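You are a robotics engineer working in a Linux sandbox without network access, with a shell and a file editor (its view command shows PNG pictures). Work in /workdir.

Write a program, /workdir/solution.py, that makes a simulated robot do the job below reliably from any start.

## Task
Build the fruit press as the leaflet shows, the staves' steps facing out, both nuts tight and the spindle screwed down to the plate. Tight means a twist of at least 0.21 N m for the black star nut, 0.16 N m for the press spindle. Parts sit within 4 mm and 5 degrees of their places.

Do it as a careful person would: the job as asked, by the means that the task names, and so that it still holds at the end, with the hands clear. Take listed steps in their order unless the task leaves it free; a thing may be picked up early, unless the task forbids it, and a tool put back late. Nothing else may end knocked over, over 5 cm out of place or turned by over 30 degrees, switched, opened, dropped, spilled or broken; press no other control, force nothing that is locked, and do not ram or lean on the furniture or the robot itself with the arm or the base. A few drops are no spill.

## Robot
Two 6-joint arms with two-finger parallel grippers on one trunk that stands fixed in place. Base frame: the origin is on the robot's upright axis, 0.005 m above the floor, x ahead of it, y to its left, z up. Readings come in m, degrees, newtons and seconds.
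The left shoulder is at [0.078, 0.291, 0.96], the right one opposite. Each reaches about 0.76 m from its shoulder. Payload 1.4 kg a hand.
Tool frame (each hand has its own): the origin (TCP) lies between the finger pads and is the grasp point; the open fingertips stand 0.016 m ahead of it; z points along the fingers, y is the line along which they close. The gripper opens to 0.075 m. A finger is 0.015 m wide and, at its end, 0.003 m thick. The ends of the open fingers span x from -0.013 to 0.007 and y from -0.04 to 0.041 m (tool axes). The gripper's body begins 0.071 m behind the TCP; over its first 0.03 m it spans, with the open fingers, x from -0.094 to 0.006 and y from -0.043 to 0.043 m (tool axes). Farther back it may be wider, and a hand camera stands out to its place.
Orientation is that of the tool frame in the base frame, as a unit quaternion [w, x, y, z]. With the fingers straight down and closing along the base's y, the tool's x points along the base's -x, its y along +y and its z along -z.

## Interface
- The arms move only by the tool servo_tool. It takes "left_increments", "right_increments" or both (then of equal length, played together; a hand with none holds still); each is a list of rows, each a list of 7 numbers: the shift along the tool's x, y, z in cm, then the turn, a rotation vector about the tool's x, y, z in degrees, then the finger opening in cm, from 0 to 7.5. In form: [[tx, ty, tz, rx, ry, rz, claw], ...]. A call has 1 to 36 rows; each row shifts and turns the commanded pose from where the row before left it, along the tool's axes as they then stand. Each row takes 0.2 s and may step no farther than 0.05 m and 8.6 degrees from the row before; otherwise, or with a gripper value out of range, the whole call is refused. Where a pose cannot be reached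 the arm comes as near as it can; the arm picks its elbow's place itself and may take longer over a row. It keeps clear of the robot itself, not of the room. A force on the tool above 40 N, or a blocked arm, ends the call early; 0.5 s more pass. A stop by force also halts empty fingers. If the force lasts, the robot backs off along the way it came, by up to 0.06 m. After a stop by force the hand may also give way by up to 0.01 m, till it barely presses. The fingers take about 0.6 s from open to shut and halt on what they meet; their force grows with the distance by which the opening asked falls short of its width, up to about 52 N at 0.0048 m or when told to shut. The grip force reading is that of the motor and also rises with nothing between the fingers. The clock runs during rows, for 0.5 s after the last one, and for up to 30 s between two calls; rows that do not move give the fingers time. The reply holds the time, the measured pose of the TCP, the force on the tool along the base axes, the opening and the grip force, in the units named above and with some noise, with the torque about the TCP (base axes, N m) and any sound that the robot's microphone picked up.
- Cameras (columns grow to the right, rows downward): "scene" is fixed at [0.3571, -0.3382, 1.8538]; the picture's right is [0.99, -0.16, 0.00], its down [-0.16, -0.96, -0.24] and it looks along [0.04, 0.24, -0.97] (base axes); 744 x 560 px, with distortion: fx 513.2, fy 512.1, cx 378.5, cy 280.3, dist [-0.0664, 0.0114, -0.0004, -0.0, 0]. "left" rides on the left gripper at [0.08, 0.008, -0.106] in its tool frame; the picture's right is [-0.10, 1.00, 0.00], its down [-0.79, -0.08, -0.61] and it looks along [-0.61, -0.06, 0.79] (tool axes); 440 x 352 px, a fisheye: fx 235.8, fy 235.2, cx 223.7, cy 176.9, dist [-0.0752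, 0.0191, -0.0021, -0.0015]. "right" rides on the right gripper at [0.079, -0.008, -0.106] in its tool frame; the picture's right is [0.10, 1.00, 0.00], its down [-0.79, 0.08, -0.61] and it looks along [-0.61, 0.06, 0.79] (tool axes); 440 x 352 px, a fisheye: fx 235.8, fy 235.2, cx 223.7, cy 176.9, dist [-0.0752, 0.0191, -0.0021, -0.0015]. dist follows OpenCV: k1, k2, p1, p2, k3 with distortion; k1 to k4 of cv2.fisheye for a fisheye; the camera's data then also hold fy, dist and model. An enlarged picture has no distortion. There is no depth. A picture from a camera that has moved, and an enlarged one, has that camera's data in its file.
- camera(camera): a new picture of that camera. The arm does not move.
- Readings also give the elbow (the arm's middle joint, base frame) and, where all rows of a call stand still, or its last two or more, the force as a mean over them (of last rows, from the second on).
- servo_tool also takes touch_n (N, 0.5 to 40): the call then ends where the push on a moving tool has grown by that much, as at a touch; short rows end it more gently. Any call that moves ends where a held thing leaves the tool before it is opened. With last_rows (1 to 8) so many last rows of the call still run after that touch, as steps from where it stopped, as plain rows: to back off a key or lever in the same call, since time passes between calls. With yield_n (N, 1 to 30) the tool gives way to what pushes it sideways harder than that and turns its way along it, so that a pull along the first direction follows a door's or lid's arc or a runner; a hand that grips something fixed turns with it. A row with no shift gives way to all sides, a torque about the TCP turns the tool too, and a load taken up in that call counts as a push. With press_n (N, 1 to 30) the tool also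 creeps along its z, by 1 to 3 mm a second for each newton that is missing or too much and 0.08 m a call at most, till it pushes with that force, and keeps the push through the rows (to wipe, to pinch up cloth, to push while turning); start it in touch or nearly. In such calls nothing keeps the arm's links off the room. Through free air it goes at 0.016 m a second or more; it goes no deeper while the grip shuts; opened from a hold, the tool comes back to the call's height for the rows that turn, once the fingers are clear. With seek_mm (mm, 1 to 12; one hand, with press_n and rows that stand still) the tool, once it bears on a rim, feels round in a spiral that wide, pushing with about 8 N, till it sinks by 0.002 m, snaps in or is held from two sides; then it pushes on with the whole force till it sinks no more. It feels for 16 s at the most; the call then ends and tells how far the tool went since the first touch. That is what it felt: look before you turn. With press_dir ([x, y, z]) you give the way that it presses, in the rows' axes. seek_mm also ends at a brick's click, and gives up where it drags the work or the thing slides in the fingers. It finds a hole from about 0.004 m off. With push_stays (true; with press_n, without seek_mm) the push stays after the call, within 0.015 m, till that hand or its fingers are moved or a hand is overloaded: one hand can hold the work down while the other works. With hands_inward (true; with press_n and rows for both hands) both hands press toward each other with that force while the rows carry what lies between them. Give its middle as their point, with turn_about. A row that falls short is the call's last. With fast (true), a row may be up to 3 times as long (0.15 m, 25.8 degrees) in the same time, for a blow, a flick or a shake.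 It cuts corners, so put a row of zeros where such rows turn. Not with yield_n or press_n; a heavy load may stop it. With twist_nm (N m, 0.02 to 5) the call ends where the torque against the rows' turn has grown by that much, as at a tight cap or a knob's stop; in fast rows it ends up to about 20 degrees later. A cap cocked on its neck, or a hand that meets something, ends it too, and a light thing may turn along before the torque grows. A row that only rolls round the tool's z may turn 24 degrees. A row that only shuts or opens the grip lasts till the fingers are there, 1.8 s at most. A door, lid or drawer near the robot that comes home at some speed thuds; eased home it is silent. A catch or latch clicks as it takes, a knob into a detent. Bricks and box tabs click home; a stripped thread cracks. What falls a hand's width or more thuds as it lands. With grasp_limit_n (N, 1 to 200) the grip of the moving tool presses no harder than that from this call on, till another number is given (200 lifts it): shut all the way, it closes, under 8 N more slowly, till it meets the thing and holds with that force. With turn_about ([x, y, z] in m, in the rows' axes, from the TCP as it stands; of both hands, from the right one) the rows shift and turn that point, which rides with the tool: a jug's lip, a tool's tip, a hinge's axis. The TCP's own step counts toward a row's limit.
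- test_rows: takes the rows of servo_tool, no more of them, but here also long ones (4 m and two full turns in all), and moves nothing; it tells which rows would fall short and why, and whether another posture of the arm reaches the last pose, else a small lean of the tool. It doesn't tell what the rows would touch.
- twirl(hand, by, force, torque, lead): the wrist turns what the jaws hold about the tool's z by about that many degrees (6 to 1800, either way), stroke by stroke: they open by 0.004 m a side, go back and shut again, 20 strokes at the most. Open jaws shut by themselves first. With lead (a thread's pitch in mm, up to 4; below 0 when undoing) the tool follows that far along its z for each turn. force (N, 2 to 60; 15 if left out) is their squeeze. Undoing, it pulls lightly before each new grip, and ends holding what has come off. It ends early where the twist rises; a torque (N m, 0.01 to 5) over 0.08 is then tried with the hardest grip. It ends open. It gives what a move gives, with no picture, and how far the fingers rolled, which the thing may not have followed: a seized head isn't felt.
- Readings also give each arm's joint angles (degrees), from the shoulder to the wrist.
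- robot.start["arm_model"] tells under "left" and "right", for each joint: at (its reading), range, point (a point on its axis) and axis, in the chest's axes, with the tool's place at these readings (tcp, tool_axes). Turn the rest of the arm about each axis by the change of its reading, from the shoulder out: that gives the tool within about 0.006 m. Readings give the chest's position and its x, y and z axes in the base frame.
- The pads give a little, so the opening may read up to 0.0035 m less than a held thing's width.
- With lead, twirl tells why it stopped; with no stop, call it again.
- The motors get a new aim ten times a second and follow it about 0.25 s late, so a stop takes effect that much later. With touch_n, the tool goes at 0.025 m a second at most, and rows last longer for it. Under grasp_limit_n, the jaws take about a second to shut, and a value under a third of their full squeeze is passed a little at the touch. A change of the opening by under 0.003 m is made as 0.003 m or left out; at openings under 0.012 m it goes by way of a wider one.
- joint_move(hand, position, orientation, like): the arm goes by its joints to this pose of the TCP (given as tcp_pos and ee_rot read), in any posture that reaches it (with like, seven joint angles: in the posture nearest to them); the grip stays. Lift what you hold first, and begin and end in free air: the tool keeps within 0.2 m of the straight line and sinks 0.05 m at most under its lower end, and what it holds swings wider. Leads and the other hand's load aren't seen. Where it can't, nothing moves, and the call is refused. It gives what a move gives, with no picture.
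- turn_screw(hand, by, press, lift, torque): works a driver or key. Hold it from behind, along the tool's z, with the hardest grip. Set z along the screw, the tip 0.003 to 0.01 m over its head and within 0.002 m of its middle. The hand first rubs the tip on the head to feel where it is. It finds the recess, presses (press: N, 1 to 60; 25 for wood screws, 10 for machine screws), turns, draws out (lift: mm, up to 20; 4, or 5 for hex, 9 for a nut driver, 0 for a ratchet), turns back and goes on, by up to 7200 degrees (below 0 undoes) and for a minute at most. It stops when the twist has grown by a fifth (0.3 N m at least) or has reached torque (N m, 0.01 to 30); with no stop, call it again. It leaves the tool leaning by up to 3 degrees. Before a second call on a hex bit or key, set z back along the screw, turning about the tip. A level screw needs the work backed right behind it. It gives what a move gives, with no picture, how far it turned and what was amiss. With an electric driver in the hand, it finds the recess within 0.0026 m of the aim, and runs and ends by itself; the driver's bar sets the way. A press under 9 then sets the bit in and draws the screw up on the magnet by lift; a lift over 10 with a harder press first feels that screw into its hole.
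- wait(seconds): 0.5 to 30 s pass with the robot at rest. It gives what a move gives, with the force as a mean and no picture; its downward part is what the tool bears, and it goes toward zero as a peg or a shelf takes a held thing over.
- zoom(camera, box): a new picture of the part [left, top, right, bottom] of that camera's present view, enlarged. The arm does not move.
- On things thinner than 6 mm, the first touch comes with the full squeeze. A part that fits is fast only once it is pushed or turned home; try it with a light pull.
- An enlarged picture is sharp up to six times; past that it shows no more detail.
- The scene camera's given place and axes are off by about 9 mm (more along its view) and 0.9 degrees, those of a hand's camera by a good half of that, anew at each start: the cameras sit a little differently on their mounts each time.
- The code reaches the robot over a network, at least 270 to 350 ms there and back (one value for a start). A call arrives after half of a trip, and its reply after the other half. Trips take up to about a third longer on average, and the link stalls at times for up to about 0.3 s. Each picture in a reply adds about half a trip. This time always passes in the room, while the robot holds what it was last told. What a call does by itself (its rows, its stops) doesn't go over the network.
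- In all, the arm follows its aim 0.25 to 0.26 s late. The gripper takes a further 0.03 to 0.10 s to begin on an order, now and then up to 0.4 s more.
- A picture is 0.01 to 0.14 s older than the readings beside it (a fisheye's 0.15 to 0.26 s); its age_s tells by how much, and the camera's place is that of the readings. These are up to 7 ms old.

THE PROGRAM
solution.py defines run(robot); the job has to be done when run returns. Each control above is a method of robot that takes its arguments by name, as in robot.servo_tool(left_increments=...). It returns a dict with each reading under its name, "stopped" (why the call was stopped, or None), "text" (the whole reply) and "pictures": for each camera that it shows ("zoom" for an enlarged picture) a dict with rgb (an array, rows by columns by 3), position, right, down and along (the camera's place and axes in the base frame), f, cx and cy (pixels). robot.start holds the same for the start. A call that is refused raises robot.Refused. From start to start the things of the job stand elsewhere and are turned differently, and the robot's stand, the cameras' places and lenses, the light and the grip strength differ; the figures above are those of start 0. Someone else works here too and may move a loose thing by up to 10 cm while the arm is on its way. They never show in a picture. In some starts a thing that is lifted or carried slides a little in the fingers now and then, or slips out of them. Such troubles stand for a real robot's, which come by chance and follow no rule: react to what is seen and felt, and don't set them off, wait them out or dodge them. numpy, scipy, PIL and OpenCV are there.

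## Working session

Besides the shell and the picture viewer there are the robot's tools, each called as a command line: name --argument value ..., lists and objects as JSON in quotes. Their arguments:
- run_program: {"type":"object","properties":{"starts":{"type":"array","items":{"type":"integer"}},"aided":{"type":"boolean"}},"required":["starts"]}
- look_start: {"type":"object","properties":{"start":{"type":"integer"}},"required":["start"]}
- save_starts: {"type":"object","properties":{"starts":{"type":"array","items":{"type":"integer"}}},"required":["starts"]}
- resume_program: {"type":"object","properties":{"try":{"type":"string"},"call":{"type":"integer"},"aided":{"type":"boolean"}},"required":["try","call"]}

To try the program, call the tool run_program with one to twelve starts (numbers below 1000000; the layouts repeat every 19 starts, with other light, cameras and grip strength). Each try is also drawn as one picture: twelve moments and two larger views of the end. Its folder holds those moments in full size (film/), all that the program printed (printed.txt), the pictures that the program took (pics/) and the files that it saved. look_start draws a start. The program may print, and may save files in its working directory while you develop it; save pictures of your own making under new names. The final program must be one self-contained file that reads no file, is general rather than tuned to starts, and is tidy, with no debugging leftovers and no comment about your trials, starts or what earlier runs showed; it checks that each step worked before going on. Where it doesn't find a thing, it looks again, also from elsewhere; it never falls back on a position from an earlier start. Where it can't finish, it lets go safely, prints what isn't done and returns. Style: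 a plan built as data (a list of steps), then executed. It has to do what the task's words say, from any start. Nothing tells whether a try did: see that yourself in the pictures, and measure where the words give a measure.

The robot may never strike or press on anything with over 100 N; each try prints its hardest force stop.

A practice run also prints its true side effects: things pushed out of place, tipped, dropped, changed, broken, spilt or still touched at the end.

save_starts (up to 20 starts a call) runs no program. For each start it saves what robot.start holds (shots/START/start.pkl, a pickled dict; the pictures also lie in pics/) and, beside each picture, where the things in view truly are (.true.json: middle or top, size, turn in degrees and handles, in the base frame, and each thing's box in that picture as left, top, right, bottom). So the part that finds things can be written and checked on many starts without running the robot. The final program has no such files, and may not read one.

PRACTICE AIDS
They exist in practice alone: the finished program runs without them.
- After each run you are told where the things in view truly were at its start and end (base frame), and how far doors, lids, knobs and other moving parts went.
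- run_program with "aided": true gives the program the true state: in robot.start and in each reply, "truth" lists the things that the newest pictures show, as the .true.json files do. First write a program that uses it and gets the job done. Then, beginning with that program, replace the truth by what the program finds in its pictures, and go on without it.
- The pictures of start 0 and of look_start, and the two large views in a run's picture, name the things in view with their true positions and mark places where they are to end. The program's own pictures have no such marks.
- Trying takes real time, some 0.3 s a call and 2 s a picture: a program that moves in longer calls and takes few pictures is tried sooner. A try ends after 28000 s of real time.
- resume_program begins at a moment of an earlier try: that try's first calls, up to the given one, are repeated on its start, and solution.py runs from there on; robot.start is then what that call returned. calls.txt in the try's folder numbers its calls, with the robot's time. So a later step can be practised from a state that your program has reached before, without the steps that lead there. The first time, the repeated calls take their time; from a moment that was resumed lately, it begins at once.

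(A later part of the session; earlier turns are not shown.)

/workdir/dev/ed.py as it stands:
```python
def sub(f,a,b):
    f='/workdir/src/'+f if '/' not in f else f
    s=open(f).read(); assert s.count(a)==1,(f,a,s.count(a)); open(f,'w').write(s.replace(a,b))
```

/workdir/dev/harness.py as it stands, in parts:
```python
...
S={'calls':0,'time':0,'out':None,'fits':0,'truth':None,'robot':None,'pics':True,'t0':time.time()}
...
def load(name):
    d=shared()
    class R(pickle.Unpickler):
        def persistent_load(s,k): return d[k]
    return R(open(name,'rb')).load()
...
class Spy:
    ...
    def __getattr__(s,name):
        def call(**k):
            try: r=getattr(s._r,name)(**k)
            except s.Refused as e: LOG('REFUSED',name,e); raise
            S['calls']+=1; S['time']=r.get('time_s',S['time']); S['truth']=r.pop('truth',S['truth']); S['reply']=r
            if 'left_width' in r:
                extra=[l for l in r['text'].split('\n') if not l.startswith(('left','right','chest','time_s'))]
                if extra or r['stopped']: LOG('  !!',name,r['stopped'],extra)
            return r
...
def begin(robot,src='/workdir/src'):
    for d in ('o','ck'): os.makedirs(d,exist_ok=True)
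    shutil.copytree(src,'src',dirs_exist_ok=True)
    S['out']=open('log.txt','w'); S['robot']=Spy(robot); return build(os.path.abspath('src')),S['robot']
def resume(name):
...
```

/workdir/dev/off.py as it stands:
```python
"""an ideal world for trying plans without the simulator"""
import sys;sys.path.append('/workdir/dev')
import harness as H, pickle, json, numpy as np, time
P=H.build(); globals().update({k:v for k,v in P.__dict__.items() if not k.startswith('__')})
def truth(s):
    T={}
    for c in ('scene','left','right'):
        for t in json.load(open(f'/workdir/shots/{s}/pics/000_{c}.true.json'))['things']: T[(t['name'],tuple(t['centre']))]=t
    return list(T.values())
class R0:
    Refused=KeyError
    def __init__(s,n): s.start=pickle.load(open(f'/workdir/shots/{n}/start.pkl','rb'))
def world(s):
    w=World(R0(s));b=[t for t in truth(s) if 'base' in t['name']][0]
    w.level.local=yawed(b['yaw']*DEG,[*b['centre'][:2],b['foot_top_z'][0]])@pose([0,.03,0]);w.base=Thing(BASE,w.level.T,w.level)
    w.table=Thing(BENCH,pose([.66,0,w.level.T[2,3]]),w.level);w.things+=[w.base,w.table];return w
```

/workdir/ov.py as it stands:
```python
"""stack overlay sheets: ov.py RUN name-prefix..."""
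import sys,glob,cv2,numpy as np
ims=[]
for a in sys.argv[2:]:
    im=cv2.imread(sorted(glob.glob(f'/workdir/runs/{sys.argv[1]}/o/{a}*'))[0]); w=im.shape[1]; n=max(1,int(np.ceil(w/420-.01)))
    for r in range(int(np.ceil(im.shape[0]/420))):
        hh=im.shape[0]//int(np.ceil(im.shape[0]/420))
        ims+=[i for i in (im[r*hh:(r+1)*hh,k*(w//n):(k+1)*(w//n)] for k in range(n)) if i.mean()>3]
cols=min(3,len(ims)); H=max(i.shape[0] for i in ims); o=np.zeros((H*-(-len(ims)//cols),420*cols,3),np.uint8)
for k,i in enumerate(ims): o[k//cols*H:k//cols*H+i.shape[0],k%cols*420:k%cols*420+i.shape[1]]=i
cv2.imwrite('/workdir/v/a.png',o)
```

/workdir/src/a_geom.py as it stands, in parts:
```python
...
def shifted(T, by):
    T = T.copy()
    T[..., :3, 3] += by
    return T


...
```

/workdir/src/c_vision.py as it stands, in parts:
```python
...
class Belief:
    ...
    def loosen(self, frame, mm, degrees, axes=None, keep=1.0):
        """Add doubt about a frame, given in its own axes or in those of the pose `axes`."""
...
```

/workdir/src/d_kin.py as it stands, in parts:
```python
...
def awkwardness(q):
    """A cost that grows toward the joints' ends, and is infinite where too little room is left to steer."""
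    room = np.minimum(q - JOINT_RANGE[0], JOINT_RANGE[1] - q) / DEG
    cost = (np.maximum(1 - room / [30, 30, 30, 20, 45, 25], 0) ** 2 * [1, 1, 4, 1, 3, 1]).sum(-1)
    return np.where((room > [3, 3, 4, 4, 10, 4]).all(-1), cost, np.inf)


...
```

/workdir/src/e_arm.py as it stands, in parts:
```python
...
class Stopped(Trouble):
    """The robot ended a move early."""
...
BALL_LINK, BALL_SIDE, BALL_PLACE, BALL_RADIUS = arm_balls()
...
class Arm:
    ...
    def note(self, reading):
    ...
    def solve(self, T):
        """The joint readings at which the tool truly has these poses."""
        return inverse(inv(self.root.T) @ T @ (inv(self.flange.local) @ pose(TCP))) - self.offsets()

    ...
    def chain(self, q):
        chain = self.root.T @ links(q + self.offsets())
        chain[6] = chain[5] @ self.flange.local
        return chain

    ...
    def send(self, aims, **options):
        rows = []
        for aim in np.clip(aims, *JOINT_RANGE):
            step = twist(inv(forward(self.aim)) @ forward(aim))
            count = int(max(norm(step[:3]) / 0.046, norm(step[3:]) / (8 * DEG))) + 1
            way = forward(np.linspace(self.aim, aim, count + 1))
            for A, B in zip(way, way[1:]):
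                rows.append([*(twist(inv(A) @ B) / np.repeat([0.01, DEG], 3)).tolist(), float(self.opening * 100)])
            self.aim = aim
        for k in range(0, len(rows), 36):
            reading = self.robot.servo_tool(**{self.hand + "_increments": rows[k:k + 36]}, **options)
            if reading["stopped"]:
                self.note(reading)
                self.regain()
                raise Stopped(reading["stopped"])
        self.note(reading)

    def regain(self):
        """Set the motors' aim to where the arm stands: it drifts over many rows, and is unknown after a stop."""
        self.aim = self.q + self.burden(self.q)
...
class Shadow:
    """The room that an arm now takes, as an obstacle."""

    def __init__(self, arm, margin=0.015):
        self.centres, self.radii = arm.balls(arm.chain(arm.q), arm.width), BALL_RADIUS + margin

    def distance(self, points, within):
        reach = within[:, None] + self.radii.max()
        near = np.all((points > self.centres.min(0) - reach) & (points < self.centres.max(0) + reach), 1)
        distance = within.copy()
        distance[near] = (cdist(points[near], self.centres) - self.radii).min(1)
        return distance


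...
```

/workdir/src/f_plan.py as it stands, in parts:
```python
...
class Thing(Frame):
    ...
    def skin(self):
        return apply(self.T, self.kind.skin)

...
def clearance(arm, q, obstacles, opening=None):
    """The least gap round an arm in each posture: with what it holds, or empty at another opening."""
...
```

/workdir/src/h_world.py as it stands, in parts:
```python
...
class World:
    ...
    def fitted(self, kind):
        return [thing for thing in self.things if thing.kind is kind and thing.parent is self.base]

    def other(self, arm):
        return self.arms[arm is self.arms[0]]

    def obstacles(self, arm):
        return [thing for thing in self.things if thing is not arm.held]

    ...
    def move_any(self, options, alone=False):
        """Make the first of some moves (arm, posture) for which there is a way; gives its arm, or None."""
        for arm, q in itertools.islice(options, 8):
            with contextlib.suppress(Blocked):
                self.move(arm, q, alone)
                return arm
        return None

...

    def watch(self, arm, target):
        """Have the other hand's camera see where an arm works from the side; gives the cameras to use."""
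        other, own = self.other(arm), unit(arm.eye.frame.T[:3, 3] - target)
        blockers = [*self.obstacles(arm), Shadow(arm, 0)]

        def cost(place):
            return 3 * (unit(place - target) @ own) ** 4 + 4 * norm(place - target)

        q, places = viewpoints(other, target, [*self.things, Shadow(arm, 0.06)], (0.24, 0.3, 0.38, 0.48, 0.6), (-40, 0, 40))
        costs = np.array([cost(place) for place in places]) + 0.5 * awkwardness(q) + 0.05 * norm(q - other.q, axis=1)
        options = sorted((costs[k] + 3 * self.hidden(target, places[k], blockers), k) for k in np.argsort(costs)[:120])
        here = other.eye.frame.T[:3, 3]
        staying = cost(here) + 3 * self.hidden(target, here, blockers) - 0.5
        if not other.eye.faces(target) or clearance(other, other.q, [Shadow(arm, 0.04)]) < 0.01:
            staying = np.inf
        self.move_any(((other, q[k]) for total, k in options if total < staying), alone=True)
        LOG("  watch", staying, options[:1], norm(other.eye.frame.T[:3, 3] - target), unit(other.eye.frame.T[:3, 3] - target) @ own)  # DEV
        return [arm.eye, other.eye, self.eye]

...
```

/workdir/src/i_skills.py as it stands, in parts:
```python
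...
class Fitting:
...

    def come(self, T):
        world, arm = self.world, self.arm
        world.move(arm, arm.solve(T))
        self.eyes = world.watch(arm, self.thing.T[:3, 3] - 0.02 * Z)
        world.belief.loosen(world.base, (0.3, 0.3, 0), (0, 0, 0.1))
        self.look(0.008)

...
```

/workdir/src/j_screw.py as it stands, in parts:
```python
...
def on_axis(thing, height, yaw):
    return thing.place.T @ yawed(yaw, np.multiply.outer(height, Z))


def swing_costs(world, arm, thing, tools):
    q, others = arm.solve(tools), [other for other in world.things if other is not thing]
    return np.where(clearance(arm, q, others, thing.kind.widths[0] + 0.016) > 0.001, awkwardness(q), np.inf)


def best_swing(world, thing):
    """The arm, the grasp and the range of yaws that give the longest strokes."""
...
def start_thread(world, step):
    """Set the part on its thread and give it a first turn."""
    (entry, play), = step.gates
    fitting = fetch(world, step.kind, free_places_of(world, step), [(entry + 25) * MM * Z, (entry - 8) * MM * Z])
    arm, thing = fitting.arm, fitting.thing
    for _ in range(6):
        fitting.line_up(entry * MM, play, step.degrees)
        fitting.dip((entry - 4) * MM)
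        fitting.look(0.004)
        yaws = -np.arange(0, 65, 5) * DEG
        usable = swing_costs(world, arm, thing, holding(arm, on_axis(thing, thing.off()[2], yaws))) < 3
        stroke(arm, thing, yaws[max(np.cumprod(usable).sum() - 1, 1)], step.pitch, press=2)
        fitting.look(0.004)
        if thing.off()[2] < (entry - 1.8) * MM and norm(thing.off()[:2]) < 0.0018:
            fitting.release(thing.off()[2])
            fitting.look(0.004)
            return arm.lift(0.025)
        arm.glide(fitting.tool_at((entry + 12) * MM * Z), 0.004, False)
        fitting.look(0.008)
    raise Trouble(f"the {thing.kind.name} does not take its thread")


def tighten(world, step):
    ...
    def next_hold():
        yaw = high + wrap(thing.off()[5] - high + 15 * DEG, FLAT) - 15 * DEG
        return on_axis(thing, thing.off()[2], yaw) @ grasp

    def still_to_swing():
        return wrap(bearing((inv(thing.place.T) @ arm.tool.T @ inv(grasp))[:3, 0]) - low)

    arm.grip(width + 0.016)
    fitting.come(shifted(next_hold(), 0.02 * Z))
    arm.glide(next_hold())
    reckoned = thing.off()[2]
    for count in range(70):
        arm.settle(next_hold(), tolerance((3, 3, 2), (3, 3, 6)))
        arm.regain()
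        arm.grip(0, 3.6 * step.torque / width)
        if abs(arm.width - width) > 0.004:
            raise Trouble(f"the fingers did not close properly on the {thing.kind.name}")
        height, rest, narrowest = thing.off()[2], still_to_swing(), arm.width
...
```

```bash
cd /workdir && ./lg 028_start0 "watch\|File\|~~" | cut -c1-120 | tail -32; ls runs/028_start0/o | tail -3; ls runs/028_start0/film
```

```text
[1221 2178] seen [0.06 -0.16 7.32 -0.11 0.12 -43.43] 0.37 |1x 3 (0.76, 276) (0.74, 186)
[1221 2178] truth nut [0.6 -0.4 -2.3] yaw -1.3 tilt 0.2 0 true z 204
[1222 2182] settle [0.82 -1.25 -4.01 -0.05 0.18 0.2 ] 2.06
[1223 2183] settle [0.18 2.29 -0.92 1.48 -0.26 1.64] 1.05
[1226 2190] stroke 0 90.02 7.00 7.00 [-0.22 0.17 0.22] 27.2
[1231 2196] seen [0.33 -0.2 7.14 0.01 0.09 -21.67] 0.38 |1x 3 (0.71, 274) (0.68, 194)
[1231 2196] truth nut [0.8 -0.5 -1.5] yaw 0.5 tilt 0.1 0 true z 203
[1231 2196] settle [7.25 21.07 53.66 4.06 -8.41 -37.2 ] 28.69
[1232 2199] settle [-1.73 18.52 10.82 4.83 -4.35 -37.48] 10.55
[1233 2200] settle [1.76 18.73 12.19 4.75 -5.21 -37.59] 11.01
[1234 2202] settle [1.24 17.83 5.13 4.97 -4.03 -37.65] 9.27
[1235 2204] settle [-0.22 17.45 5.01 4.64 -3.57 -37.19] 9.07
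[1236 2206] settle [5.8 17.71 7.37 4.15 -3.98 -36.23] 9.60
[1237 2207] settle [8.59 16.74 7.83 3.59 -2.79 -33.43] 9.38
[1238 2209] settle [9. 11.84 11.34 1.7 -0.77 -28.82] 8.95
[1239 2211] settle [8.64 11.16 8.06 0.42 1.66 -23.17] 7.32
[1242 2218] stroke 1 90.65 6.82 6.75 [0.01 -0.09 0.17] 24.0
[1244 2225] settle [20.62 31.7 70.42 0.4 -8.06 -41.07] 38.11
[1245 2226] settle [-0.32 29.04 15.98 3.35 0.34 -41.01] 14.33
[1246 2227] settle [2.8 27.43 17.09 3.26 -0.37 -41.23] 14.34
[1247 2229] settle [0.16 22.12 1.55 4.33 1.72 -40.79] 10.17
[1248 2231] settle [0.74 22.29 3.73 4. 1.77 -39.95] 10.25
[1249 2232] settle [3.48 20.67 6.96 3.42 1.98 -38.33] 10.17
[1250 2234] settle [7.4 18.91 15.51 1.9 2.46 -35.27] 11.89
[1251 2236] settle [6.72 17.18 16.06 0.71 4.02 -30.43] 11.39
[1252 2239] settle [7.82 17.37 16.2 0.32 5.47 -24.86] 11.24
[1254 2243] Traceback (most recent call last):
 PLAN[k].skill(w,PLAN[k]); H.checkpoint(w,f'step{k}')
 raise Trouble(f"the fingers did not close properly on the {thing.kind.name}")
press.Trouble: the fingers did not close properly on the nut

[1254 2243] CHECKPOINT crash real 2577 cpu 6
1212_008.jpg
1221_009.jpg
1231_010.jpg
00_1145s.png
01_1205s.png
02_1269s.png
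03_1408s.png
04_1483s.png
05_1562s.png
06_1645s.png
07_1733s.png
08_1825s.png
09_2025s.png
10_2133s.png
11_2243s.png
```

```bash
cd /workdir && ./lg 028_start0 "watch\|File\|~~\|truth" | cut -c1-120 | grep -v settle | head -20; python - <<'EOF'
import sys;sys.path.append('/workdir/dev')
from off import *
import glob
w,_,_=H.load(glob.glob('runs/028_start0/ck/*step15.pkl')[0])
th=[t for t in w.fitted(NUT) if not t.tight][0]
arm,g,lo,hi=best_swing(w,th)
for y in np.linspace(lo,hi,7): 
    q=arm.solve(on_axis(th,.007,y)@g); print(round(y/DEG),q/DEG,awkwardness(q))
EOF
```

```text
[1173 2110] plan nut 0.26 [(0), (6)] right 11 lean 42 2
[1182 2125] gripped nut 27.7 26.8
[1185 2128] in hand [-0.43 -0.04 1.82 -0.01 0.04 0.04] |1x 2 (0.84, 197)
[1190 2134] seen [-0.66 -2.75 37.72 -0.44 0.19 -0.01] 0.57 |1x 3 (0.8, 221) (0.77, 96)
[1198 2143] seen [0.07 0.14 14.7 0.36 0.35 0.06] 0.41 |1x 3 (0.82, 274) (0.75, 126)
[1199 2148] dipped [-0.07 0.31 11.26 0.15 0.64 0.04]
[1200 2151] dipped [-0.39 0.19 7.31 -0.13 1.03 0.17]
[1203 2151] seen [-0.34 -0.03 7.44 0.12 0.42 0.18] 0.40 |1x 3 (0.81, 226) (0.76, 115)
[1207 2156] seen [-0.11 0.05 7.31 0.19 0.26 -44.72] 0.63 |1x 3 (0.77, 213) (0.73, 102)
[1212 2160] seen [-0.01 -0.27 7.38 -0.1 -0.01 -44.52] 0.54 |1x 3 (0.79, 266) (0.71, 99)
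[1213 2164] CHECKPOINT step15 real 2410 cpu 4
[1213 2164] swing 1.31 right 54.0 315.0 405.0
[1221 2178] seen [0.06 -0.16 7.32 -0.11 0.12 -43.43] 0.37 |1x 3 (0.76, 276) (0.74, 186)
[1226 2190] stroke 0 90.02 7.00 7.00 [-0.22 0.17 0.22] 27.2
[1231 2196] seen [0.33 -0.2 7.14 0.01 0.09 -21.67] 0.38 |1x 3 (0.71, 274) (0.68, 194)
[1242 2218] stroke 1 90.65 6.82 6.75 [0.01 -0.09 0.17] 24.0
[1254 2243] Traceback (most recent call last):
 PLAN[k].skill(w,PLAN[k]); H.checkpoint(w,f'step{k}')
 raise Trouble(f"the fingers did not close properly on the {thing.kind.name}")
press.Trouble: the fingers did not close properly on the nut
[0 0]   swing 1.316 right 54.0 315.0 405.0
315 [26.7  44.7  58.54 41.67 43.81 40.74] 0.0
330 [24.43 36.16 74.83 23.92 32.39 24.41] 0.0
345 [21.36 31.63 83.27 14.44 18.73 11.35] 0.0
360 [17.77 29.88 86.51 10.82  3.92 -0.09] 0.0
375 [ 14.1   30.64  85.17  12.27 -11.09 -11.27] 0.0
390 [ 10.78  33.99  79.    19.13 -25.35 -23.5 ] 0.0
405 [  8.17  40.62  66.5   33.02 -37.84 -38.31] 0.0
```

```bash
cd /workdir && sed -n 1220,1233p runs/028_start0/calls.txt | cut -c1-200; python ov.py 028_start0 1221 1231
```

```text
1220 2178.4 s zoom
1221 2178.9 s zoom
1222 2181.5 s servo_tool
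1223 2183.3 s servo_tool
1224 2184.4 s joint_move
1225 2186.2 s servo_tool
1226 2189.8 s servo_tool
1227 2191.2 s servo_tool
1228 2196.3 s servo_tool
1229 2196.8 s zoom
1230 2197.3 s zoom
1231 2197.7 s zoom
1232 2199.1 s servo_tool
1233 2200.1 s servo_tool
```

View /workdir/v/a.png

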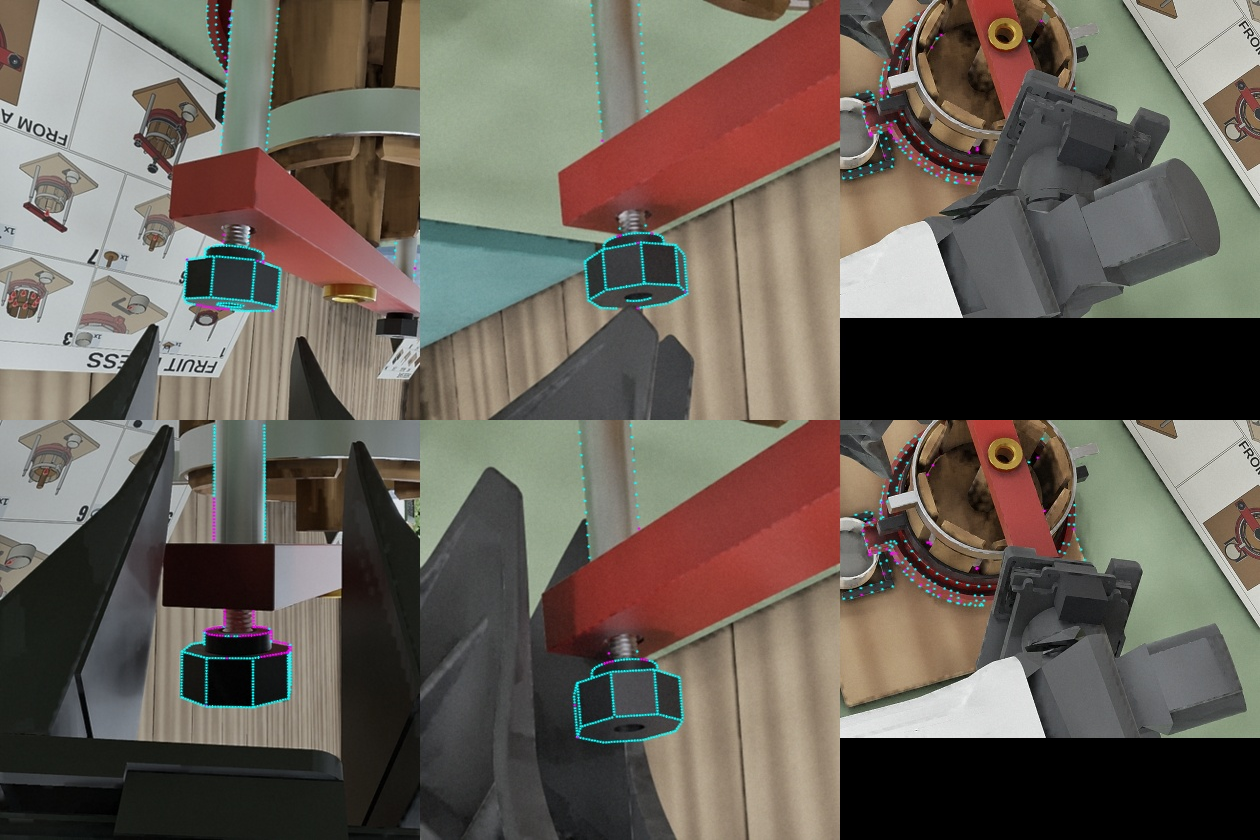

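```bash
cd /workdir && python - <<'EOF'
s=open('dev/harness.py').read()
s=s.replace("if not l.startswith(('left','right','chest','time_s'))]","if l.split(':')[0] not in r]")
s=s.replace("            if 'left_width' in r:\n","            if S['out']: print(S['calls'],name,{a:(np.round(b,3).tolist() if 'increments' in a else b) for a,b in k.items()},repr(r['text']),file=S['raw'])\n            if 'left_width' in r:\n")
s=s.replace("S['out']=open('log.txt','w');","S['out']=open('log.txt','w'); S['raw']=open('raw.txt','w',buffering=1);")
open('dev/harness.py','w').write(s)
EOF
```

```text
(no output)
```

resume_program --try "027_start0" --call 1171 --aided true

```text
start 0: the program ran to its end; ended at 2215 s after 73 calls; force stops 0; side effects: berry nut1 is still touched; picture: runs/029_start0/film.png
truly, at the start (base frame, m): fruit press base middle [0.561, -0.039, 0.839], turned -84.0 degrees; white juice cup middle [0.406, -0.288, 0.752], turned 168.0 degrees; oak stave middle [0.403, 0.362, 0.783], turned 146.0 degrees; oak stave middle [0.39, 0.087, 0.783], turned 12.0 degrees; oak stave middle [0.331, 0.073, 0.783], turned -130.0 degrees; oak stave middle [0.322, 0.203, 0.783], turned 155.0 degrees; oak stave middle [0.534, 0.353, 0.783], turned -41.0 degrees; oak stave middle [0.493, 0.198, 0.783], turned 101.0 degrees; oak stave middle [0.403, 0.036, 0.783], turned -81.0 degrees; oak stave middle [0.317, 0.252, 0.783], turned 161.0 degrees; wide black hoop middle [0.594, 0.218, 0.743], turned -90.0 degrees; narrow steel hoop middle [0.665, -0.31, 0.743], turned -81.0 degrees; oak pressing plate middle [0.509, -0.286, 0.783], turned 98.0 degrees; red crossbar middle [0.592, -0.483, 0.746], turned 177.0 degrees; black star nut middle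 [0.381, -0.16, 0.743], turned -113.0 degrees; black star nut middle [0.374, -0.089, 0.743], turned 11.0 degrees
truly, at the end (base frame, m): fruit press base middle [0.561, -0.039, 0.839], turned -84.0 degrees; white juice cup middle [0.477, -0.047, 0.768], turned 99.0 degrees; oak stave middle [0.555, -0.081, 0.845], turned 141.0 degrees; oak stave middle [0.649, -0.03, 0.845], turned -84.0 degrees; oak stave middle [0.597, -0.093, 0.845], turned -174.0 degrees; oak stave middle [0.585, 0.022, 0.845], turned 6.0 degrees; oak stave middle [0.636, -0.073, 0.845], turned -130.0 degrees; oak stave middle [0.533, -0.042, 0.845], turned 96.0 degrees; oak stave middle [0.627, 0.009, 0.845], turned -39.0 degrees; oak stave middle [0.545, 0.001, 0.845], turned 51.0 degrees; wide black hoop middle [0.592, -0.035, 0.821], turned -174.0 degrees; narrow steel hoop middle [0.591, -0.034, 0.878], turned -174.0 degrees; oak pressing plate middle [0.592, -0.034, 0.861], turned 104.0 degrees; red crossbar middle [0.591, -0.035, 0.926], turned -84.0 degrees; black star nut middle [0.58, 0.066, 0.939], turned -103.0 degrees; black star nut middle [0.602, -0.137, 0.946], turned -126.0 degrees
CRASH Trouble('the fingers did not close properly on the nut')
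```

```bash
cd /workdir && grep "stroke\|!!" runs/029_start0/log.txt | cut -c1-400; ./lg 029_start0 "watch\|File\|~~\|truth" | cut -c1-120 | tail -22 | head -12
```

```text
[1229 2188]   stroke 0 90.899 6.855 6.855 [-0.23  0.18  0.16] 27.2
[1216 2161] seen [-0.14 -0.02 7.18 -0.05 0.11 -44.58] 0.52 |1x 3 (0.78, 272) (0.72, 101)
[1217 2165] CHECKPOINT step15 real 119 cpu 3
[1217 2165] swing 1.31 right 54.0 315.0 405.0
[1225 2178] seen [-0.05 -0.02 7.17 -0.13 0.16 -44.12] 0.36 |1x 3 (0.76, 271) (0.75, 185)
[1226 2182] settle [0.55 -0.93 -0.3 0.03 -0.08 -0.01] 0.39
[1229 2188] stroke 0 90.89 6.85 6.85 [-0.23 0.18 0.16] 27.2
[1234 2195] seen [0.18 -0.12 7.11 0. 0.04 -25.27] 0.37 |1x 3 (0.72, 288) (0.68, 220)
[1234 2195] settle [5.5 21.4 34.89 3.23 -5.7 -39.17] 20.15
[1235 2198] settle [8.65 14.49 7.52 1.97 -7.36 -39.69] 9.79
[1236 2199] settle [9.9 15.07 10.49 1.92 -7.85 -39.62] 10.69
[1237 2201] settle [11.77 14.85 9.76 1.59 -8.18 -39.08] 10.67
[1238 2203] settle [11. 14.13 8.36 1.13 -7.63 -37.92] 9.98
```

```bash
cd /workdir && grep "^122[789]\|^123[01]" runs/029_start0/raw.txt | sed 's/left_tcp.*right_tcp/right_tcp/; s/chest pos.*//' | cut -c1-1700
```

```text
1227 joint_move {'hand': 'right', 'position': [0.6024245295492145, -0.13921208724233033, 0.9545575671525403], 'orientation': [0.390269967366703, -0.4590564492168907, 0.7683263782538173, 0.21594236611500098], 'like': [8.126154184451183, 41.143607085483104, 0.0, 65.30766825967117, 34.12665574869461, 51.21023561637584, -39.21087165661777]} 'time_s: 2182.8\nright_tcp_pos: [0.6022, -0.1388, 0.9547]\nright_ee_rot: [0.39, -0.46, 0.768, 0.216]\nright_contact_force: [-0.2, -1.4, 0.5]\nright_torque: [0.0, 0.0, 0.02]\nright_width: 0.0436\nright_grasp_force: 0.1\nright_joint angles: [8.2, 41.2, 0.0, 65.3, 34.1, 51.2, -39.2]\nright_elbow: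 [0.2521, -0.2721, 1.159]\n
1228 servo_tool {'right_increments': [[0.0, 0.0, 0.0, -0.0, -0.0, -0.0, 0.0], [0.0, 0.0, 0.0, -0.0, -0.0, -0.0, 0.0]], 'grasp_limit_n': np.float64(27.292418772563177)} "time_s: 2184.6\nright_tcp_pos: [0.6027, -0.1389, 0.9547]\nright_ee_rot: [0.391, -0.46, 0.768, 0.214]\nright_contact_force: [2.5, 0.6, 0.8]\nright_mean force: [0.85, 0.09, 0.36]\nright_torque: [-0.06, -0.11, 0.0]\nright_width: 0.0272\nright_grasp_force: 24.9\nright_joint angles: [8.2, 41.1, 0.0, 65.3, 34.0, 51.4, -39.3]\nright_elbow: [0.2521, -0.2721, 1.159]\nright joints allow a turn about the tool's z of: [160.0, -80.0]\n
1229 servo_tool {'right_increments': [[-0.431, -0.201, -0.479, 6.454, 0.634, 3.623, 0.0], [0.082, 0.085, -0.041, 2.524, 0.151, 2.077, 0.0], [-0.068, -0.172, -0.025, 3.735, -0.067, 2.735, 0.0], [-0.116, -0.153, -0.069, 3.743, -0.439, 2.872, 0.0], [0.252, 0.136, -0.127, 5.092, 0.477, 3.995, 0.0], [0.229, 0.101, -0.124, 5.131, 0.443, 3.905, 0.0], [0.203, 0.075, -0.121, 5.158, 0.405, 3.832, 0.0], [0.174, 0.057, -0.119, 5.174, 0.361, 3.773, 0.0], [1.222, 0.111, 0.826, 5.235, 1.906, 3.537, 0.0], [1.175, 0.061, 0.484, 5.482, 2.603, 3.106, 0.0], [0.084, 0.027, -0.137, 5.224, 0.191, 3.588, 0.0], [0.062, 0.02, -0.145, 5.199, 0.151, 3.577, 0.0], [0.045, 0.01, -0.154, 5.171, 0.129, 3.568, 0.0], [0.035, -0.008, -0.165, 5.149, 0.128, 3.556, 0.0], [0.034, -0.042, -0.18, 5.144, 0.155, 3.526, 0.0], [-0.168, 0.556, -0.035, 0.2, 0.107, 0.837, 0.0], [-0.117, 0.257, -0.017, 0.543, -0.058, 0.764, 0.0], [-0.074, 0.142, -0.011, 0.509, -0.054, 0.593, 0.0], [-0.145, 0.284, 0.02, -1.033, -0.214, -0.308, 0.0], [0.0, 0.0, 0.0, 0.0, 0.0, 0.0, 0.0], [-1.863, 0.129, -0.678, -1.752, -1.823, 2.021, 0.0]]} "time_s: 2188.2\nright_tcp_pos: [0.5978, -0.1355, 0.9544]\nright_ee_rot: [0.446, 0.093,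 0.887, -0.075]\nright_contact_force: [-6.1, -4.0, -1.1]\nright_torque: [-0.23, 0.18, 0.16]\nright_width: 0.0272\nright_grasp_force: 24.9\nright_joint angles: [24.3, 35.5, 0.0, 76.4, 21.8, 121.1, 22.7]\nright_elbow: [0.2179, -0.2289, 1.1751]\nright hand out of reach, approached as far as the arm can: row 14 (row 14: the arm would meet the other arm; short by 0.002 m and 6.0 degrees)\nright joints allow a turn about the tool's z of: [90.0, 0.0]\n
1230 servo_tool {'right_increments': [[0.0, -0.0, 0.0, -0.0, 0.0, -0.0, 4.37], [0.0, -0.0, 0.0, -0.0, 0.0, -0.0, 4.37]], 'grasp_limit_n': 200} "time_s: 2189.7\nright_tcp_pos: [0.5888, -0.141, 0.9455]\nright_ee_rot: [0.425, 0.098, 0.895, -0.09]\nright_contact_force: [-6.2, -2.8, -1.6]\nright_mean force: [-6.18, -3.91, -0.56]\nright_torque: [0.09, -0.03, 0.13]\nright_width: 0.044\nright_grasp_force: 0.1\nright_joint angles: [24.3, 35.9, 0.0, 76.3, 24.9, 122.0, 24.0]\nright_elbow: [0.2192, -0.2278, 1.1739]\nright joints allow a turn about the tool's z of: [90.0, 0.0]\n
1231 servo_tool {'right_increments': [[-0.127, -0.1, -0.109, -5.701, 0.756, -3.889, 4.37], [-0.161, -0.214, -0.268, -5.877, -0.362, -4.235, 4.37], [-0.167, -0.305, -0.453, -5.847, -1.469, -4.625, 4.37], [0.012, -0.077, 0.027, -2.429, -0.13, -1.931, 4.37], [-0.111, 0.101, 0.053, -3.501, -0.371, -2.679, 4.37], [-0.15, 0.085, 0.015, -3.47, -0.67, -2.778, 4.37], [0.104, -0.141, 0.021, -4.895, -0.156, -3.828, 4.37], [0.097, -0.13, 0.023, -4.903, -0.17, -3.798, 4.37], [0.091, -0.121, 0.024, -4.907, -0.181, -3.77, 4.37], [2.269, 0.059, 1.551, -5.556, 3.759, -3.277, 4.37], [0.079, -0.101, 0.008, -4.976, -0.229, -3.632, 4.37], [0.075, -0.087, -0.002, -4.975, -0.245, -3.61, 4.37], [0.071, -0.068, -0.013, -4.975, -0.256, -3.588, 4.37], [0.069, -0.042, -0.025, -4.981, -0.259, -3.563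, 4.37], [0.067, -0.005, -0.038, -4.998, -0.255, -3.531, 4.37], [-0.084, -0.48, 0.004, -0.287, 0.052, -0.638, 4.37], [-0.071, -0.22, 0.009, -0.573, -0.104, -0.658, 4.37], [-0.047, -0.12, 0.008, -0.522, -0.093, -0.528, 4.37], [-0.1, -0.231, 0.007, 0.953, -0.102, 0.424, 4.37], [0.0, 0.0, 0.0, -0.0, -0.0, -0.0, 4.37], [-0.545, -0.049, -0.294, 1.294, -0.141, -0.479, 4.37]]} "time_s: 2194.7\nright_tcp_pos: [0.5939, -0.1591, 0.9196]\nright_ee_rot: [0.312, -0.549, 0.735, 0.247]\nright_contact_force: [6.6, -0.3, 2.4]\nright_torque: [-0.06, 0.04, 0.02]\nright_width: 0.044\nright_grasp_force: 0.1\nright_joint angles: [5.8, 55.4, 0.0, 42.8, 61.2, 46.9, -59.5]\nright_elbow: [0.2959, -0.2759, 1.11]\nright joints allow a turn about the tool's z of: [30.0, -50.0]\n
```

```bash
cd /workdir && cat > /tmp/e3.py <<'EOF'
import sys;sys.path.append('/workdir/dev')
from ed import sub
sub('/workdir/dev/harness.py',"if l.split(':')[0] not in r]","if not l.startswith(('left_','right_','chest','time_s','left joints allow','right joints allow'))]")
sub('e_arm.py','''            if reading["stopped"]:
                self.note(reading)
                self.regain()
                raise Stopped(reading["stopped"])
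        self.note(reading)
''','''            self.note(reading)
            if reading["stopped"] or "out of reach" in reading["text"]:
                self.regain()
                if reading["stopped"] or np.abs(aim - self.q).max() > 8 * DEG:
                    raise Stopped(reading["stopped"] or f"the {self.hand} arm fell short of its way")
                return
''')
sub('e_arm.py','''    """The room that an arm now takes, as an obstacle."""

    def __init__(self, arm, margin=0.015):
        self.centres, self.radii = arm.balls(arm.chain(arm.q), arm.width), BALL_RADIUS + margin
''','''    """The room that an arm takes now and in some postures to come, as an obstacle."""

    def __init__(self, arm, margin=0.015, postures=()):
        balls = arm.balls(arm.chain(np.array([arm.q, *postures])), arm.width)
        self.centres, self.radii = balls.reshape(-1, 3), np.tile(BALL_RADIUS, len(balls)) + margin
        if arm.held:
            self.centres = np.vstack([self.centres, arm.held.skin()])
            self.radii = np.r_[self.radii, np.full(len(arm.held.kind.skin), margin)]
''')
sub('h_world.py','def watch(self, arm, target):','def watch(self, arm, target, postures=()):')
sub('h_world.py','''        blockers = [*self.obstacles(arm), Shadow(arm, 0)]
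''','''        blockers, busy = [*self.obstacles(arm), Shadow(arm, 0)], Shadow(arm, 0.06, postures)
''')
sub('h_world.py','[*self.things, Shadow(arm, 0.06)]','[*self.things, busy]')
sub('h_world.py','clearance(other, other.q, [Shadow(arm, 0.04)]) < 0.01:\n            staying = np.inf\n        self.move_any(((other, q[k]) for total, k in options if total < staying), alone=True)',
 'clearance(other, other.q, [busy]) < -0.01:\n            staying = np.inf\n        moves = [(other, q[k]) for total, k in options[:7] if total < staying]\n        self.move_any(moves + [(other, self.parking[other])] * bool(staying == np.inf), alone=True)')
sub('i_skills.py','def come(self, T):','def come(self, T, postures=()):')
sub('i_skills.py','0.02 * Z)\n        world.belief.loosen(world.base','0.02 * Z, postures)\n        world.belief.loosen(world.base')
sub('j_screw.py','def swing_costs(world, arm, thing, tools):\n    q, others = arm.solve(tools), [other for other in world.things if other is not thing]','def swing_costs(world, arm, thing, tools, *shadows):\n    q, others = arm.solve(tools), [other for other in (*world.things, *shadows) if other is not thing]')
sub('j_screw.py','yaws))) < 3','yaws)), Shadow(world.other(arm), 0.04)) < 3')
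sub('j_screw.py','fitting.come(shifted(next_hold(), 0.02 * Z))','fitting.come(shifted(next_hold(), 0.02 * Z), arm.solve(on_axis(thing, thing.off()[2] / 2, np.linspace(low, high, 5)) @ grasp))')
EOF
python /tmp/e3.py; grep -l "out of reach" runs/*/printed.txt | head
```

```text
(no output)
```

resume_program --try "027_start0" --call 1171 --aided true

```text
start 0: the program ran to its end; ended at 3319 s after 558 calls; force stops 0; side effects: none; picture: runs/030_start0/film.png
truly, at the start (base frame, m): fruit press base middle [0.561, -0.039, 0.839], turned -84.0 degrees; white juice cup middle [0.406, -0.288, 0.752], turned 168.0 degrees; oak stave middle [0.403, 0.362, 0.783], turned 146.0 degrees; oak stave middle [0.39, 0.087, 0.783], turned 12.0 degrees; oak stave middle [0.331, 0.073, 0.783], turned -130.0 degrees; oak stave middle [0.322, 0.203, 0.783], turned 155.0 degrees; oak stave middle [0.534, 0.353, 0.783], turned -41.0 degrees; oak stave middle [0.493, 0.198, 0.783], turned 101.0 degrees; oak stave middle [0.403, 0.036, 0.783], turned -81.0 degrees; oak stave middle [0.317, 0.252, 0.783], turned 161.0 degrees; wide black hoop middle [0.594, 0.218, 0.743], turned -90.0 degrees; narrow steel hoop middle [0.665, -0.31, 0.743], turned -81.0 degrees; oak pressing plate middle [0.509, -0.286, 0.783], turned 98.0 degrees; red crossbar middle [0.592, -0.483, 0.746], turned 177.0 degrees; black star nut middle [0.381, -0.16, 0.743], turned -113.0 degrees; black star nut middle [0.374, -0.089, 0.743], turned 11.0 degrees
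truly, at the end (base frame, m): fruit press base middle [0.561, -0.039, 0.839], turned -84.0 degrees; white juice cup middle [0.477, -0.047, 0.768], turned 99.0 degrees; oak stave middle [0.554, -0.081, 0.845], turned 141.0 degrees; oak stave middle [0.648, -0.03, 0.845], turned -84.0 degrees; oak stave middle [0.597, -0.093, 0.845], turned -174.0 degrees; oak stave middle [0.585, 0.022, 0.845], turned 6.0 degrees; oak stave middle [0.636, -0.073, 0.845], turned -130.0 degrees; oak stave middle [0.533, -0.042, 0.845], turned 96.0 degrees; oak stave middle [0.627, 0.009, 0.845], turned -39.0 degrees; oak stave middle [0.545, 0.001, 0.845], turned 51.0 degrees; wide black hoop middle [0.592, -0.035, 0.821], turned -174.0 degrees; narrow steel hoop middle [0.591, -0.034, 0.878], turned -174.0 degrees; oak pressing plate middle [0.592, -0.034, 0.861], turned 104.0 degrees; red crossbar middle [0.591, -0.035, 0.926], turned -84.0 degrees; black star nut middle [0.58, 0.066, 0.939], turned -103.0 degrees; black star nut middle [0.601, -0.137, 0.939], turned -35.0 degrees
CRASH Trouble('the spindle does not get tight')
```

```bash
cd /workdir; grep -c . runs/030_start0/log.txt; ./lg 030_start0 "watch\|File\|~~\|settle" "stroke 20" "step17" | cut -c1-120 | tail -42; ./lg 030_start0 "watch\|File\|~~\|settle\|truth" "step17" | cut -c1-100 | awk 'NR<14 || NR%4==0' | tail -30
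```

```text
466
[1661 3171] stroke 20 11.0 -0.82 -1.96 [0.07 -0.05 0.15] 40.4
[1662 3173] stroke 20 1.15 -0.83 -1.98 [0. 0.01 0.2 ] 40.4
[1669 3189] stroke 21 11.0 -0.95 -2.10 [0.01 -0.1 0.15] 40.8
[1670 3191] stroke 21 11.0 -1.07 -2.22 [0.03 -0.05 0.28] 40.8
[1671 3194] stroke 21 11.0 -1.2 -2.34 [-0.02 -0.14 0.24] 40.8
[1672 3196] stroke 21 11.0 -1.32 -2.46 [0.05 -0.06 0.2 ] 40.8
[1673 3199] stroke 21 11.0 -1.44 -2.59 [-0.01 0.07 0.23] 40.8
[1674 3201] stroke 21 11.0 -1.56 -2.71 [-0.03 0.07 0.22] 40.8
[1675 3204] stroke 21 11.0 -1.68 -2.83 [-0.06 0.06 0.15] 40.8
[1676 3206] stroke 21 11.0 -1.81 -2.95 [0.03 0.05 0.17] 40.0
[1677 3209] stroke 21 4.66 -1.86 -3.01 [0. 0.02 0.12] 39.6
[1682 3215] seen [-0.13 0.11 0.58 -0.03 -0.13 -52.27] 0.46 |1x 3 (0.63, 192) (0.72, 377)
[1688 3229] stroke 22 11.0 0.46 -1.33 [0.04 -0.08 0.21] 40.8
[1689 3231] stroke 22 11.0 0.33 -1.45 [0. 0.08 0.33] 40.8
[1690 3234] stroke 22 11.0 0.21 -1.58 [-0.04 0.04 0.28] 40.8
[1691 3236] stroke 22 11.0 0.09 -1.70 [0.02 0.06 0.22] 40.8
[1692 3238] stroke 22 10.22 -0.01 -1.81 [0.06 0.05 0.26] 40.8
[1701 3257] stroke 23 11.0 -0.14 -1.93 [0.04 -0.07 0.23] 40.8
[1702 3260] stroke 23 11.0 -0.26 -2.06 [0.03 0.06 0.22] 40.8
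[1703 3262] stroke 23 11.0 -0.38 -2.18 [0.02 -0.1 0.28] 40.8
[1704 3264] stroke 23 11.0 -0.50 -2.30 [-0.03 -0.09 0.2 ] 40.8
[1705 3267] stroke 23 11.0 -0.63 -2.42 [-0.01 0.02 0.32] 40.8
[1706 3269] stroke 23 11.0 -0.75 -2.54 [-0.03 0.01 0.18] 40.8
[1707 3272] stroke 23 11.0 -0.87 -2.67 [0.02 -0.03 0.23] 40.4
[1708 3274] stroke 23 11.0 -0.99 -2.79 [-0.01 0.05 0.08] 40.0
[1709 3276] stroke 23 1.82 -1.01 -2.81 [0.04 0.06 0.18] 40.0
[1716 3292] stroke 24 11.0 -1.13 -2.93 [-0.02 -0.04 0.26] 40.8
[1717 3294] stroke 24 11.0 -1.26 -3.05 [0.02 -0.01 0.25] 40.8
[1718 3297] stroke 24 11.0 -1.38 -3.18 [0.04 -0.12 0.22] 40.8
[1719 3299] stroke 24 11.0 -1.50 -3.30 [0.06 -0.05 0.21] 40.8
[1720 3302] stroke 24 11.0 -1.62 -3.42 [0. 0.07 0.22] 40.8
[1721 3304] stroke 24 11.0 -1.75 -3.54 [0. -0.01 0.27] 40.8
[1722 3307] stroke 24 11.0 -1.87 -3.66 [-0.04 0.05 0.28] 40.8
[1723 3309] stroke 24 11.0 -1.99 -3.79 [0.02 0.02 0.24] 40.0
[1724 3311] stroke 24 4.26 -2.04 -3.83 [0.08 0. 0.17] 40.0
[1729 3318] seen [-0.04 0.06 0.93 -0.02 -0.04 -52.32] 0.44 |1x 3 (0.65, 206) (0.73, 379)
[1729 3318] Traceback (most recent call last):
 PLAN[k].skill(w,PLAN[k]); H.checkpoint(w,f'step{k}')
 raise Trouble(f"the {thing.kind.name} does not get tight")
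press.Trouble: the spindle does not get tight

[1729 3318] CHECKPOINT crash real 2569 cpu 20
[1492 2770] stroke 1 90.14 15.28 15.39 [-0.02 0.1 0.02] 40.8
[1498 2787] stroke 2 89.45 14.28 14.40 [-0.06 -0.04 0.02] 40.8
[1505 2805] stroke 3 89.90 13.29 13.40 [-0.07 0.05 0.07] 40.8
[1510 2812] seen [0.05 0.12 13.36 -0.2 -0.08 -57.4 ] 0.41 |2x 3 (0.61, 343) (0.67, 554)
[1514 2824] stroke 4 90.03 12.36 12.38 [0.06 0.01 0. ] 40.8
[1520 2840] stroke 5 88.72 11.37 11.39 [-0.02 0.08 -0.02] 40.8
[1528 2860] stroke 6 90.11 10.37 10.39 [0. 0.02 0.02] 40.8
[1533 2867] seen [0.07 0.06 10.44 -0.16 -0.01 -56.02] 0.40 |1x 3 (0.63, 324) (0.67, 559)
[1549 2912] stroke 9 89.69 7.44 7.41 [0. -0.01 0. ] 40.8
[1570 2964] stroke 12 90.10 4.49 4.44 [0.05 -0.03 0.03] 40.8
[1591 3016] stroke 15 90.97 1.49 1.46 [0.13 0.02 0.31] 40.8
[1602 3039] stroke 16 2.15 0.44 0.45 [-0.03 0.05 0.26] 40.8
[1613 3063] stroke 17 11.0 -0.04 -0.03 [0.05 -0.06 0.17] 40.8
[1617 3073] stroke 17 11.0 -0.53 -0.52 [0.03 0.05 0.2 ] 40.8
[1629 3100] stroke 18 11.0 -1.02 -1.01 [0.02 0. 0.17] 40.8
[1640 3121] stroke 19 11.0 0.93 -0.21 [-0.01 -0.11 0.19] 40.8
[1644 3131] stroke 19 11.0 0.44 -0.7 [0.03 0.03 0.1 ] 40.8
[1654 3154] stroke 20 11.0 0.03 -1.11 [0. -0.03 0.23] 40.8
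[1658 3164] stroke 20 11.0 -0.45 -1.60 [-0.02 0.04 0.28] 40.8
[1662 3173] stroke 20 1.15 -0.83 -1.98 [0. 0.01 0.2 ] 40.4
[1672 3196] stroke 21 11.0 -1.32 -2.46 [0.05 -0.06 0.2 ] 40.8
[1676 3206] stroke 21 11.0 -1.81 -2.95 [0.03 0.05 0.17] 40.0
[1689 3231] stroke 22 11.0 0.33 -1.45 [0. 0.08 0.33] 40.8
[1701 3257] stroke 23 11.0 -0.14 -1.93 [0.04 -0.07 0.23] 40.8
[1705 3267] stroke 23 11.0 -0.63 -2.42 [-0.01 0.02 0.32] 40.8
[1709 3276] stroke 23 1.82 -1.01 -2.81 [0.04 0.06 0.18] 40.0
[1719 3299] stroke 24 11.0 -1.50 -3.30 [0.06 -0.05 0.21] 40.8
[1723 3309] stroke 24 11.0 -1.99 -3.79 [0.02 0.02 0.24] 40.0
 PLAN[k].skill(w,PLAN[k]); H.checkpoint(w,f'step{k}')
[1729 3318] CHECKPOINT crash real 2569 cpu 20
```

```bash
cd /workdir && ./lg 030_start0 "watch\|File\|~~\|settle\|truth" "." "step17" | cut -c1-110 | tail -42; ./lg 030_start0 "watch\|File\|~~\|settle\|truth" "step17" | cut -c1-100 | head -7;  grep "stroke 1[456] " runs/030_start0/log.txt | tail -10; ls runs/030_start0/o | tail -22 | tr '\n' ' '
```

```text
[1661 3171] stroke 20 11.0 -0.82 -1.96 [0.07 -0.05 0.15] 40.4
[1662 3173] stroke 20 1.15 -0.83 -1.98 [0. 0.01 0.2 ] 40.4
[1669 3189] stroke 21 11.0 -0.95 -2.10 [0.01 -0.1 0.15] 40.8
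[1670 3191] stroke 21 11.0 -1.07 -2.22 [0.03 -0.05 0.28] 40.8
[1671 3194] stroke 21 11.0 -1.2 -2.34 [-0.02 -0.14 0.24] 40.8
[1672 3196] stroke 21 11.0 -1.32 -2.46 [0.05 -0.06 0.2 ] 40.8
[1673 3199] stroke 21 11.0 -1.44 -2.59 [-0.01 0.07 0.23] 40.8
[1674 3201] stroke 21 11.0 -1.56 -2.71 [-0.03 0.07 0.22] 40.8
[1675 3204] stroke 21 11.0 -1.68 -2.83 [-0.06 0.06 0.15] 40.8
[1676 3206] stroke 21 11.0 -1.81 -2.95 [0.03 0.05 0.17] 40.0
[1677 3209] stroke 21 4.66 -1.86 -3.01 [0. 0.02 0.12] 39.6
[1682 3215] seen [-0.13 0.11 0.58 -0.03 -0.13 -52.27] 0.46 |1x 3 (0.63, 192) (0.72, 377)
[1688 3229] stroke 22 11.0 0.46 -1.33 [0.04 -0.08 0.21] 40.8
[1689 3231] stroke 22 11.0 0.33 -1.45 [0. 0.08 0.33] 40.8
[1690 3234] stroke 22 11.0 0.21 -1.58 [-0.04 0.04 0.28] 40.8
[1691 3236] stroke 22 11.0 0.09 -1.70 [0.02 0.06 0.22] 40.8
[1692 3238] stroke 22 10.22 -0.01 -1.81 [0.06 0.05 0.26] 40.8
[1701 3257] stroke 23 11.0 -0.14 -1.93 [0.04 -0.07 0.23] 40.8
[1702 3260] stroke 23 11.0 -0.26 -2.06 [0.03 0.06 0.22] 40.8
[1703 3262] stroke 23 11.0 -0.38 -2.18 [0.02 -0.1 0.28] 40.8
[1704 3264] stroke 23 11.0 -0.50 -2.30 [-0.03 -0.09 0.2 ] 40.8
[1705 3267] stroke 23 11.0 -0.63 -2.42 [-0.01 0.02 0.32] 40.8
[1706 3269] stroke 23 11.0 -0.75 -2.54 [-0.03 0.01 0.18] 40.8
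[1707 3272] stroke 23 11.0 -0.87 -2.67 [0.02 -0.03 0.23] 40.4
[1708 3274] stroke 23 11.0 -0.99 -2.79 [-0.01 0.05 0.08] 40.0
[1709 3276] stroke 23 1.82 -1.01 -2.81 [0.04 0.06 0.18] 40.0
[1716 3292] stroke 24 11.0 -1.13 -2.93 [-0.02 -0.04 0.26] 40.8
[1717 3294] stroke 24 11.0 -1.26 -3.05 [0.02 -0.01 0.25] 40.8
[1718 3297] stroke 24 11.0 -1.38 -3.18 [0.04 -0.12 0.22] 40.8
[1719 3299] stroke 24 11.0 -1.50 -3.30 [0.06 -0.05 0.21] 40.8
[1720 3302] stroke 24 11.0 -1.62 -3.42 [0. 0.07 0.22] 40.8
[1721 3304] stroke 24 11.0 -1.75 -3.54 [0. -0.01 0.27] 40.8
[1722 3307] stroke 24 11.0 -1.87 -3.66 [-0.04 0.05 0.28] 40.8
[1723 3309] stroke 24 11.0 -1.99 -3.79 [0.02 0.02 0.24] 40.0
[1724 3311] stroke 24 4.26 -2.04 -3.83 [0.08 0. 0.17] 40.0
[1729 3318] seen [-0.04 0.06 0.93 -0.02 -0.04 -52.32] 0.44 |1x 3 (0.65, 206) (0.73, 379)
[1729 3318] Traceback (most recent call last):
 PLAN[k].skill(w,PLAN[k]); H.checkpoint(w,f'step{k}')
 raise Trouble(f"the {thing.kind.name} does not get tight")
press.Trouble: the spindle does not get tight

[1729 3318] CHECKPOINT crash real 2569 cpu 20
[1472 2725] CHECKPOINT step17 real 1277 cpu 13
[1472 2725] swing 1.37 right 66.0 300.0 390.0
[1480 2741] seen [0.51 0.56 17.46 -0.01 0.12 -19.87] 0.40 |2x 3 (0.62, 416) (0.78, 490)
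[1484 2754] stroke 0 85.12 16.51 16.51 [-0.01 0.03 -0.03] 40.8
[1489 2760] seen [0.3 0.06 16.28 -0.22 0.12 -59.76] 0.41 |1x 3 (0.62, 348) (0.69, 530)
[1492 2770] stroke 1 90.14 15.28 15.39 [-0.02 0.1 0.02] 40.8
[1498 2787] stroke 2 89.45 14.28 14.40 [-0.06 -0.04 0.02] 40.8
[1326 2430]   stroke 14 89.834 2.489 2.473 [-0.03 -0.14  0.06] 27.2
[1331 2444]   stroke 15 90.093 2.176 2.161 [-0.03 -0.07  0.06] 27.2
[1341 2464]   stroke 16 90.1 1.785 1.816 [-0.06 -0.15  0.  ] 27.2
[1584 2998]   stroke 14 89.767 2.504 2.475 [ 0.    0.02 -0.01] 40.8
[1591 3016]   stroke 15 90.972 1.494 1.464 [0.13 0.02 0.31] 40.8
[1600 3034]   stroke 16 77.037 0.592 0.6 [ 0.11 -0.02  0.12] 40.8
[1601 3037]   stroke 16 11.0 0.469 0.478 [ 0.07 -0.03  0.18] 40.8
[1602 3039]   stroke 16 2.155 0.446 0.454 [-0.03  0.05  0.26] 40.8
1433_022.jpg 1443_023.jpg 1443_024.jpg 1451_025.jpg 1458_026.jpg 1462_027.jpg 1466_028.jpg 1471_029.jpg 1480_030.jpg 1480_031.jpg 1489_032.jpg 1510_033.jpg 1510_034.jpg 1533_035.jpg 1554_036.jpg 1575_037.jpg 1575_038.jpg 1596_039.jpg 1635_040.jpg 1635_041.jpg 1682_042.jpg 1729_043.jpg 
```

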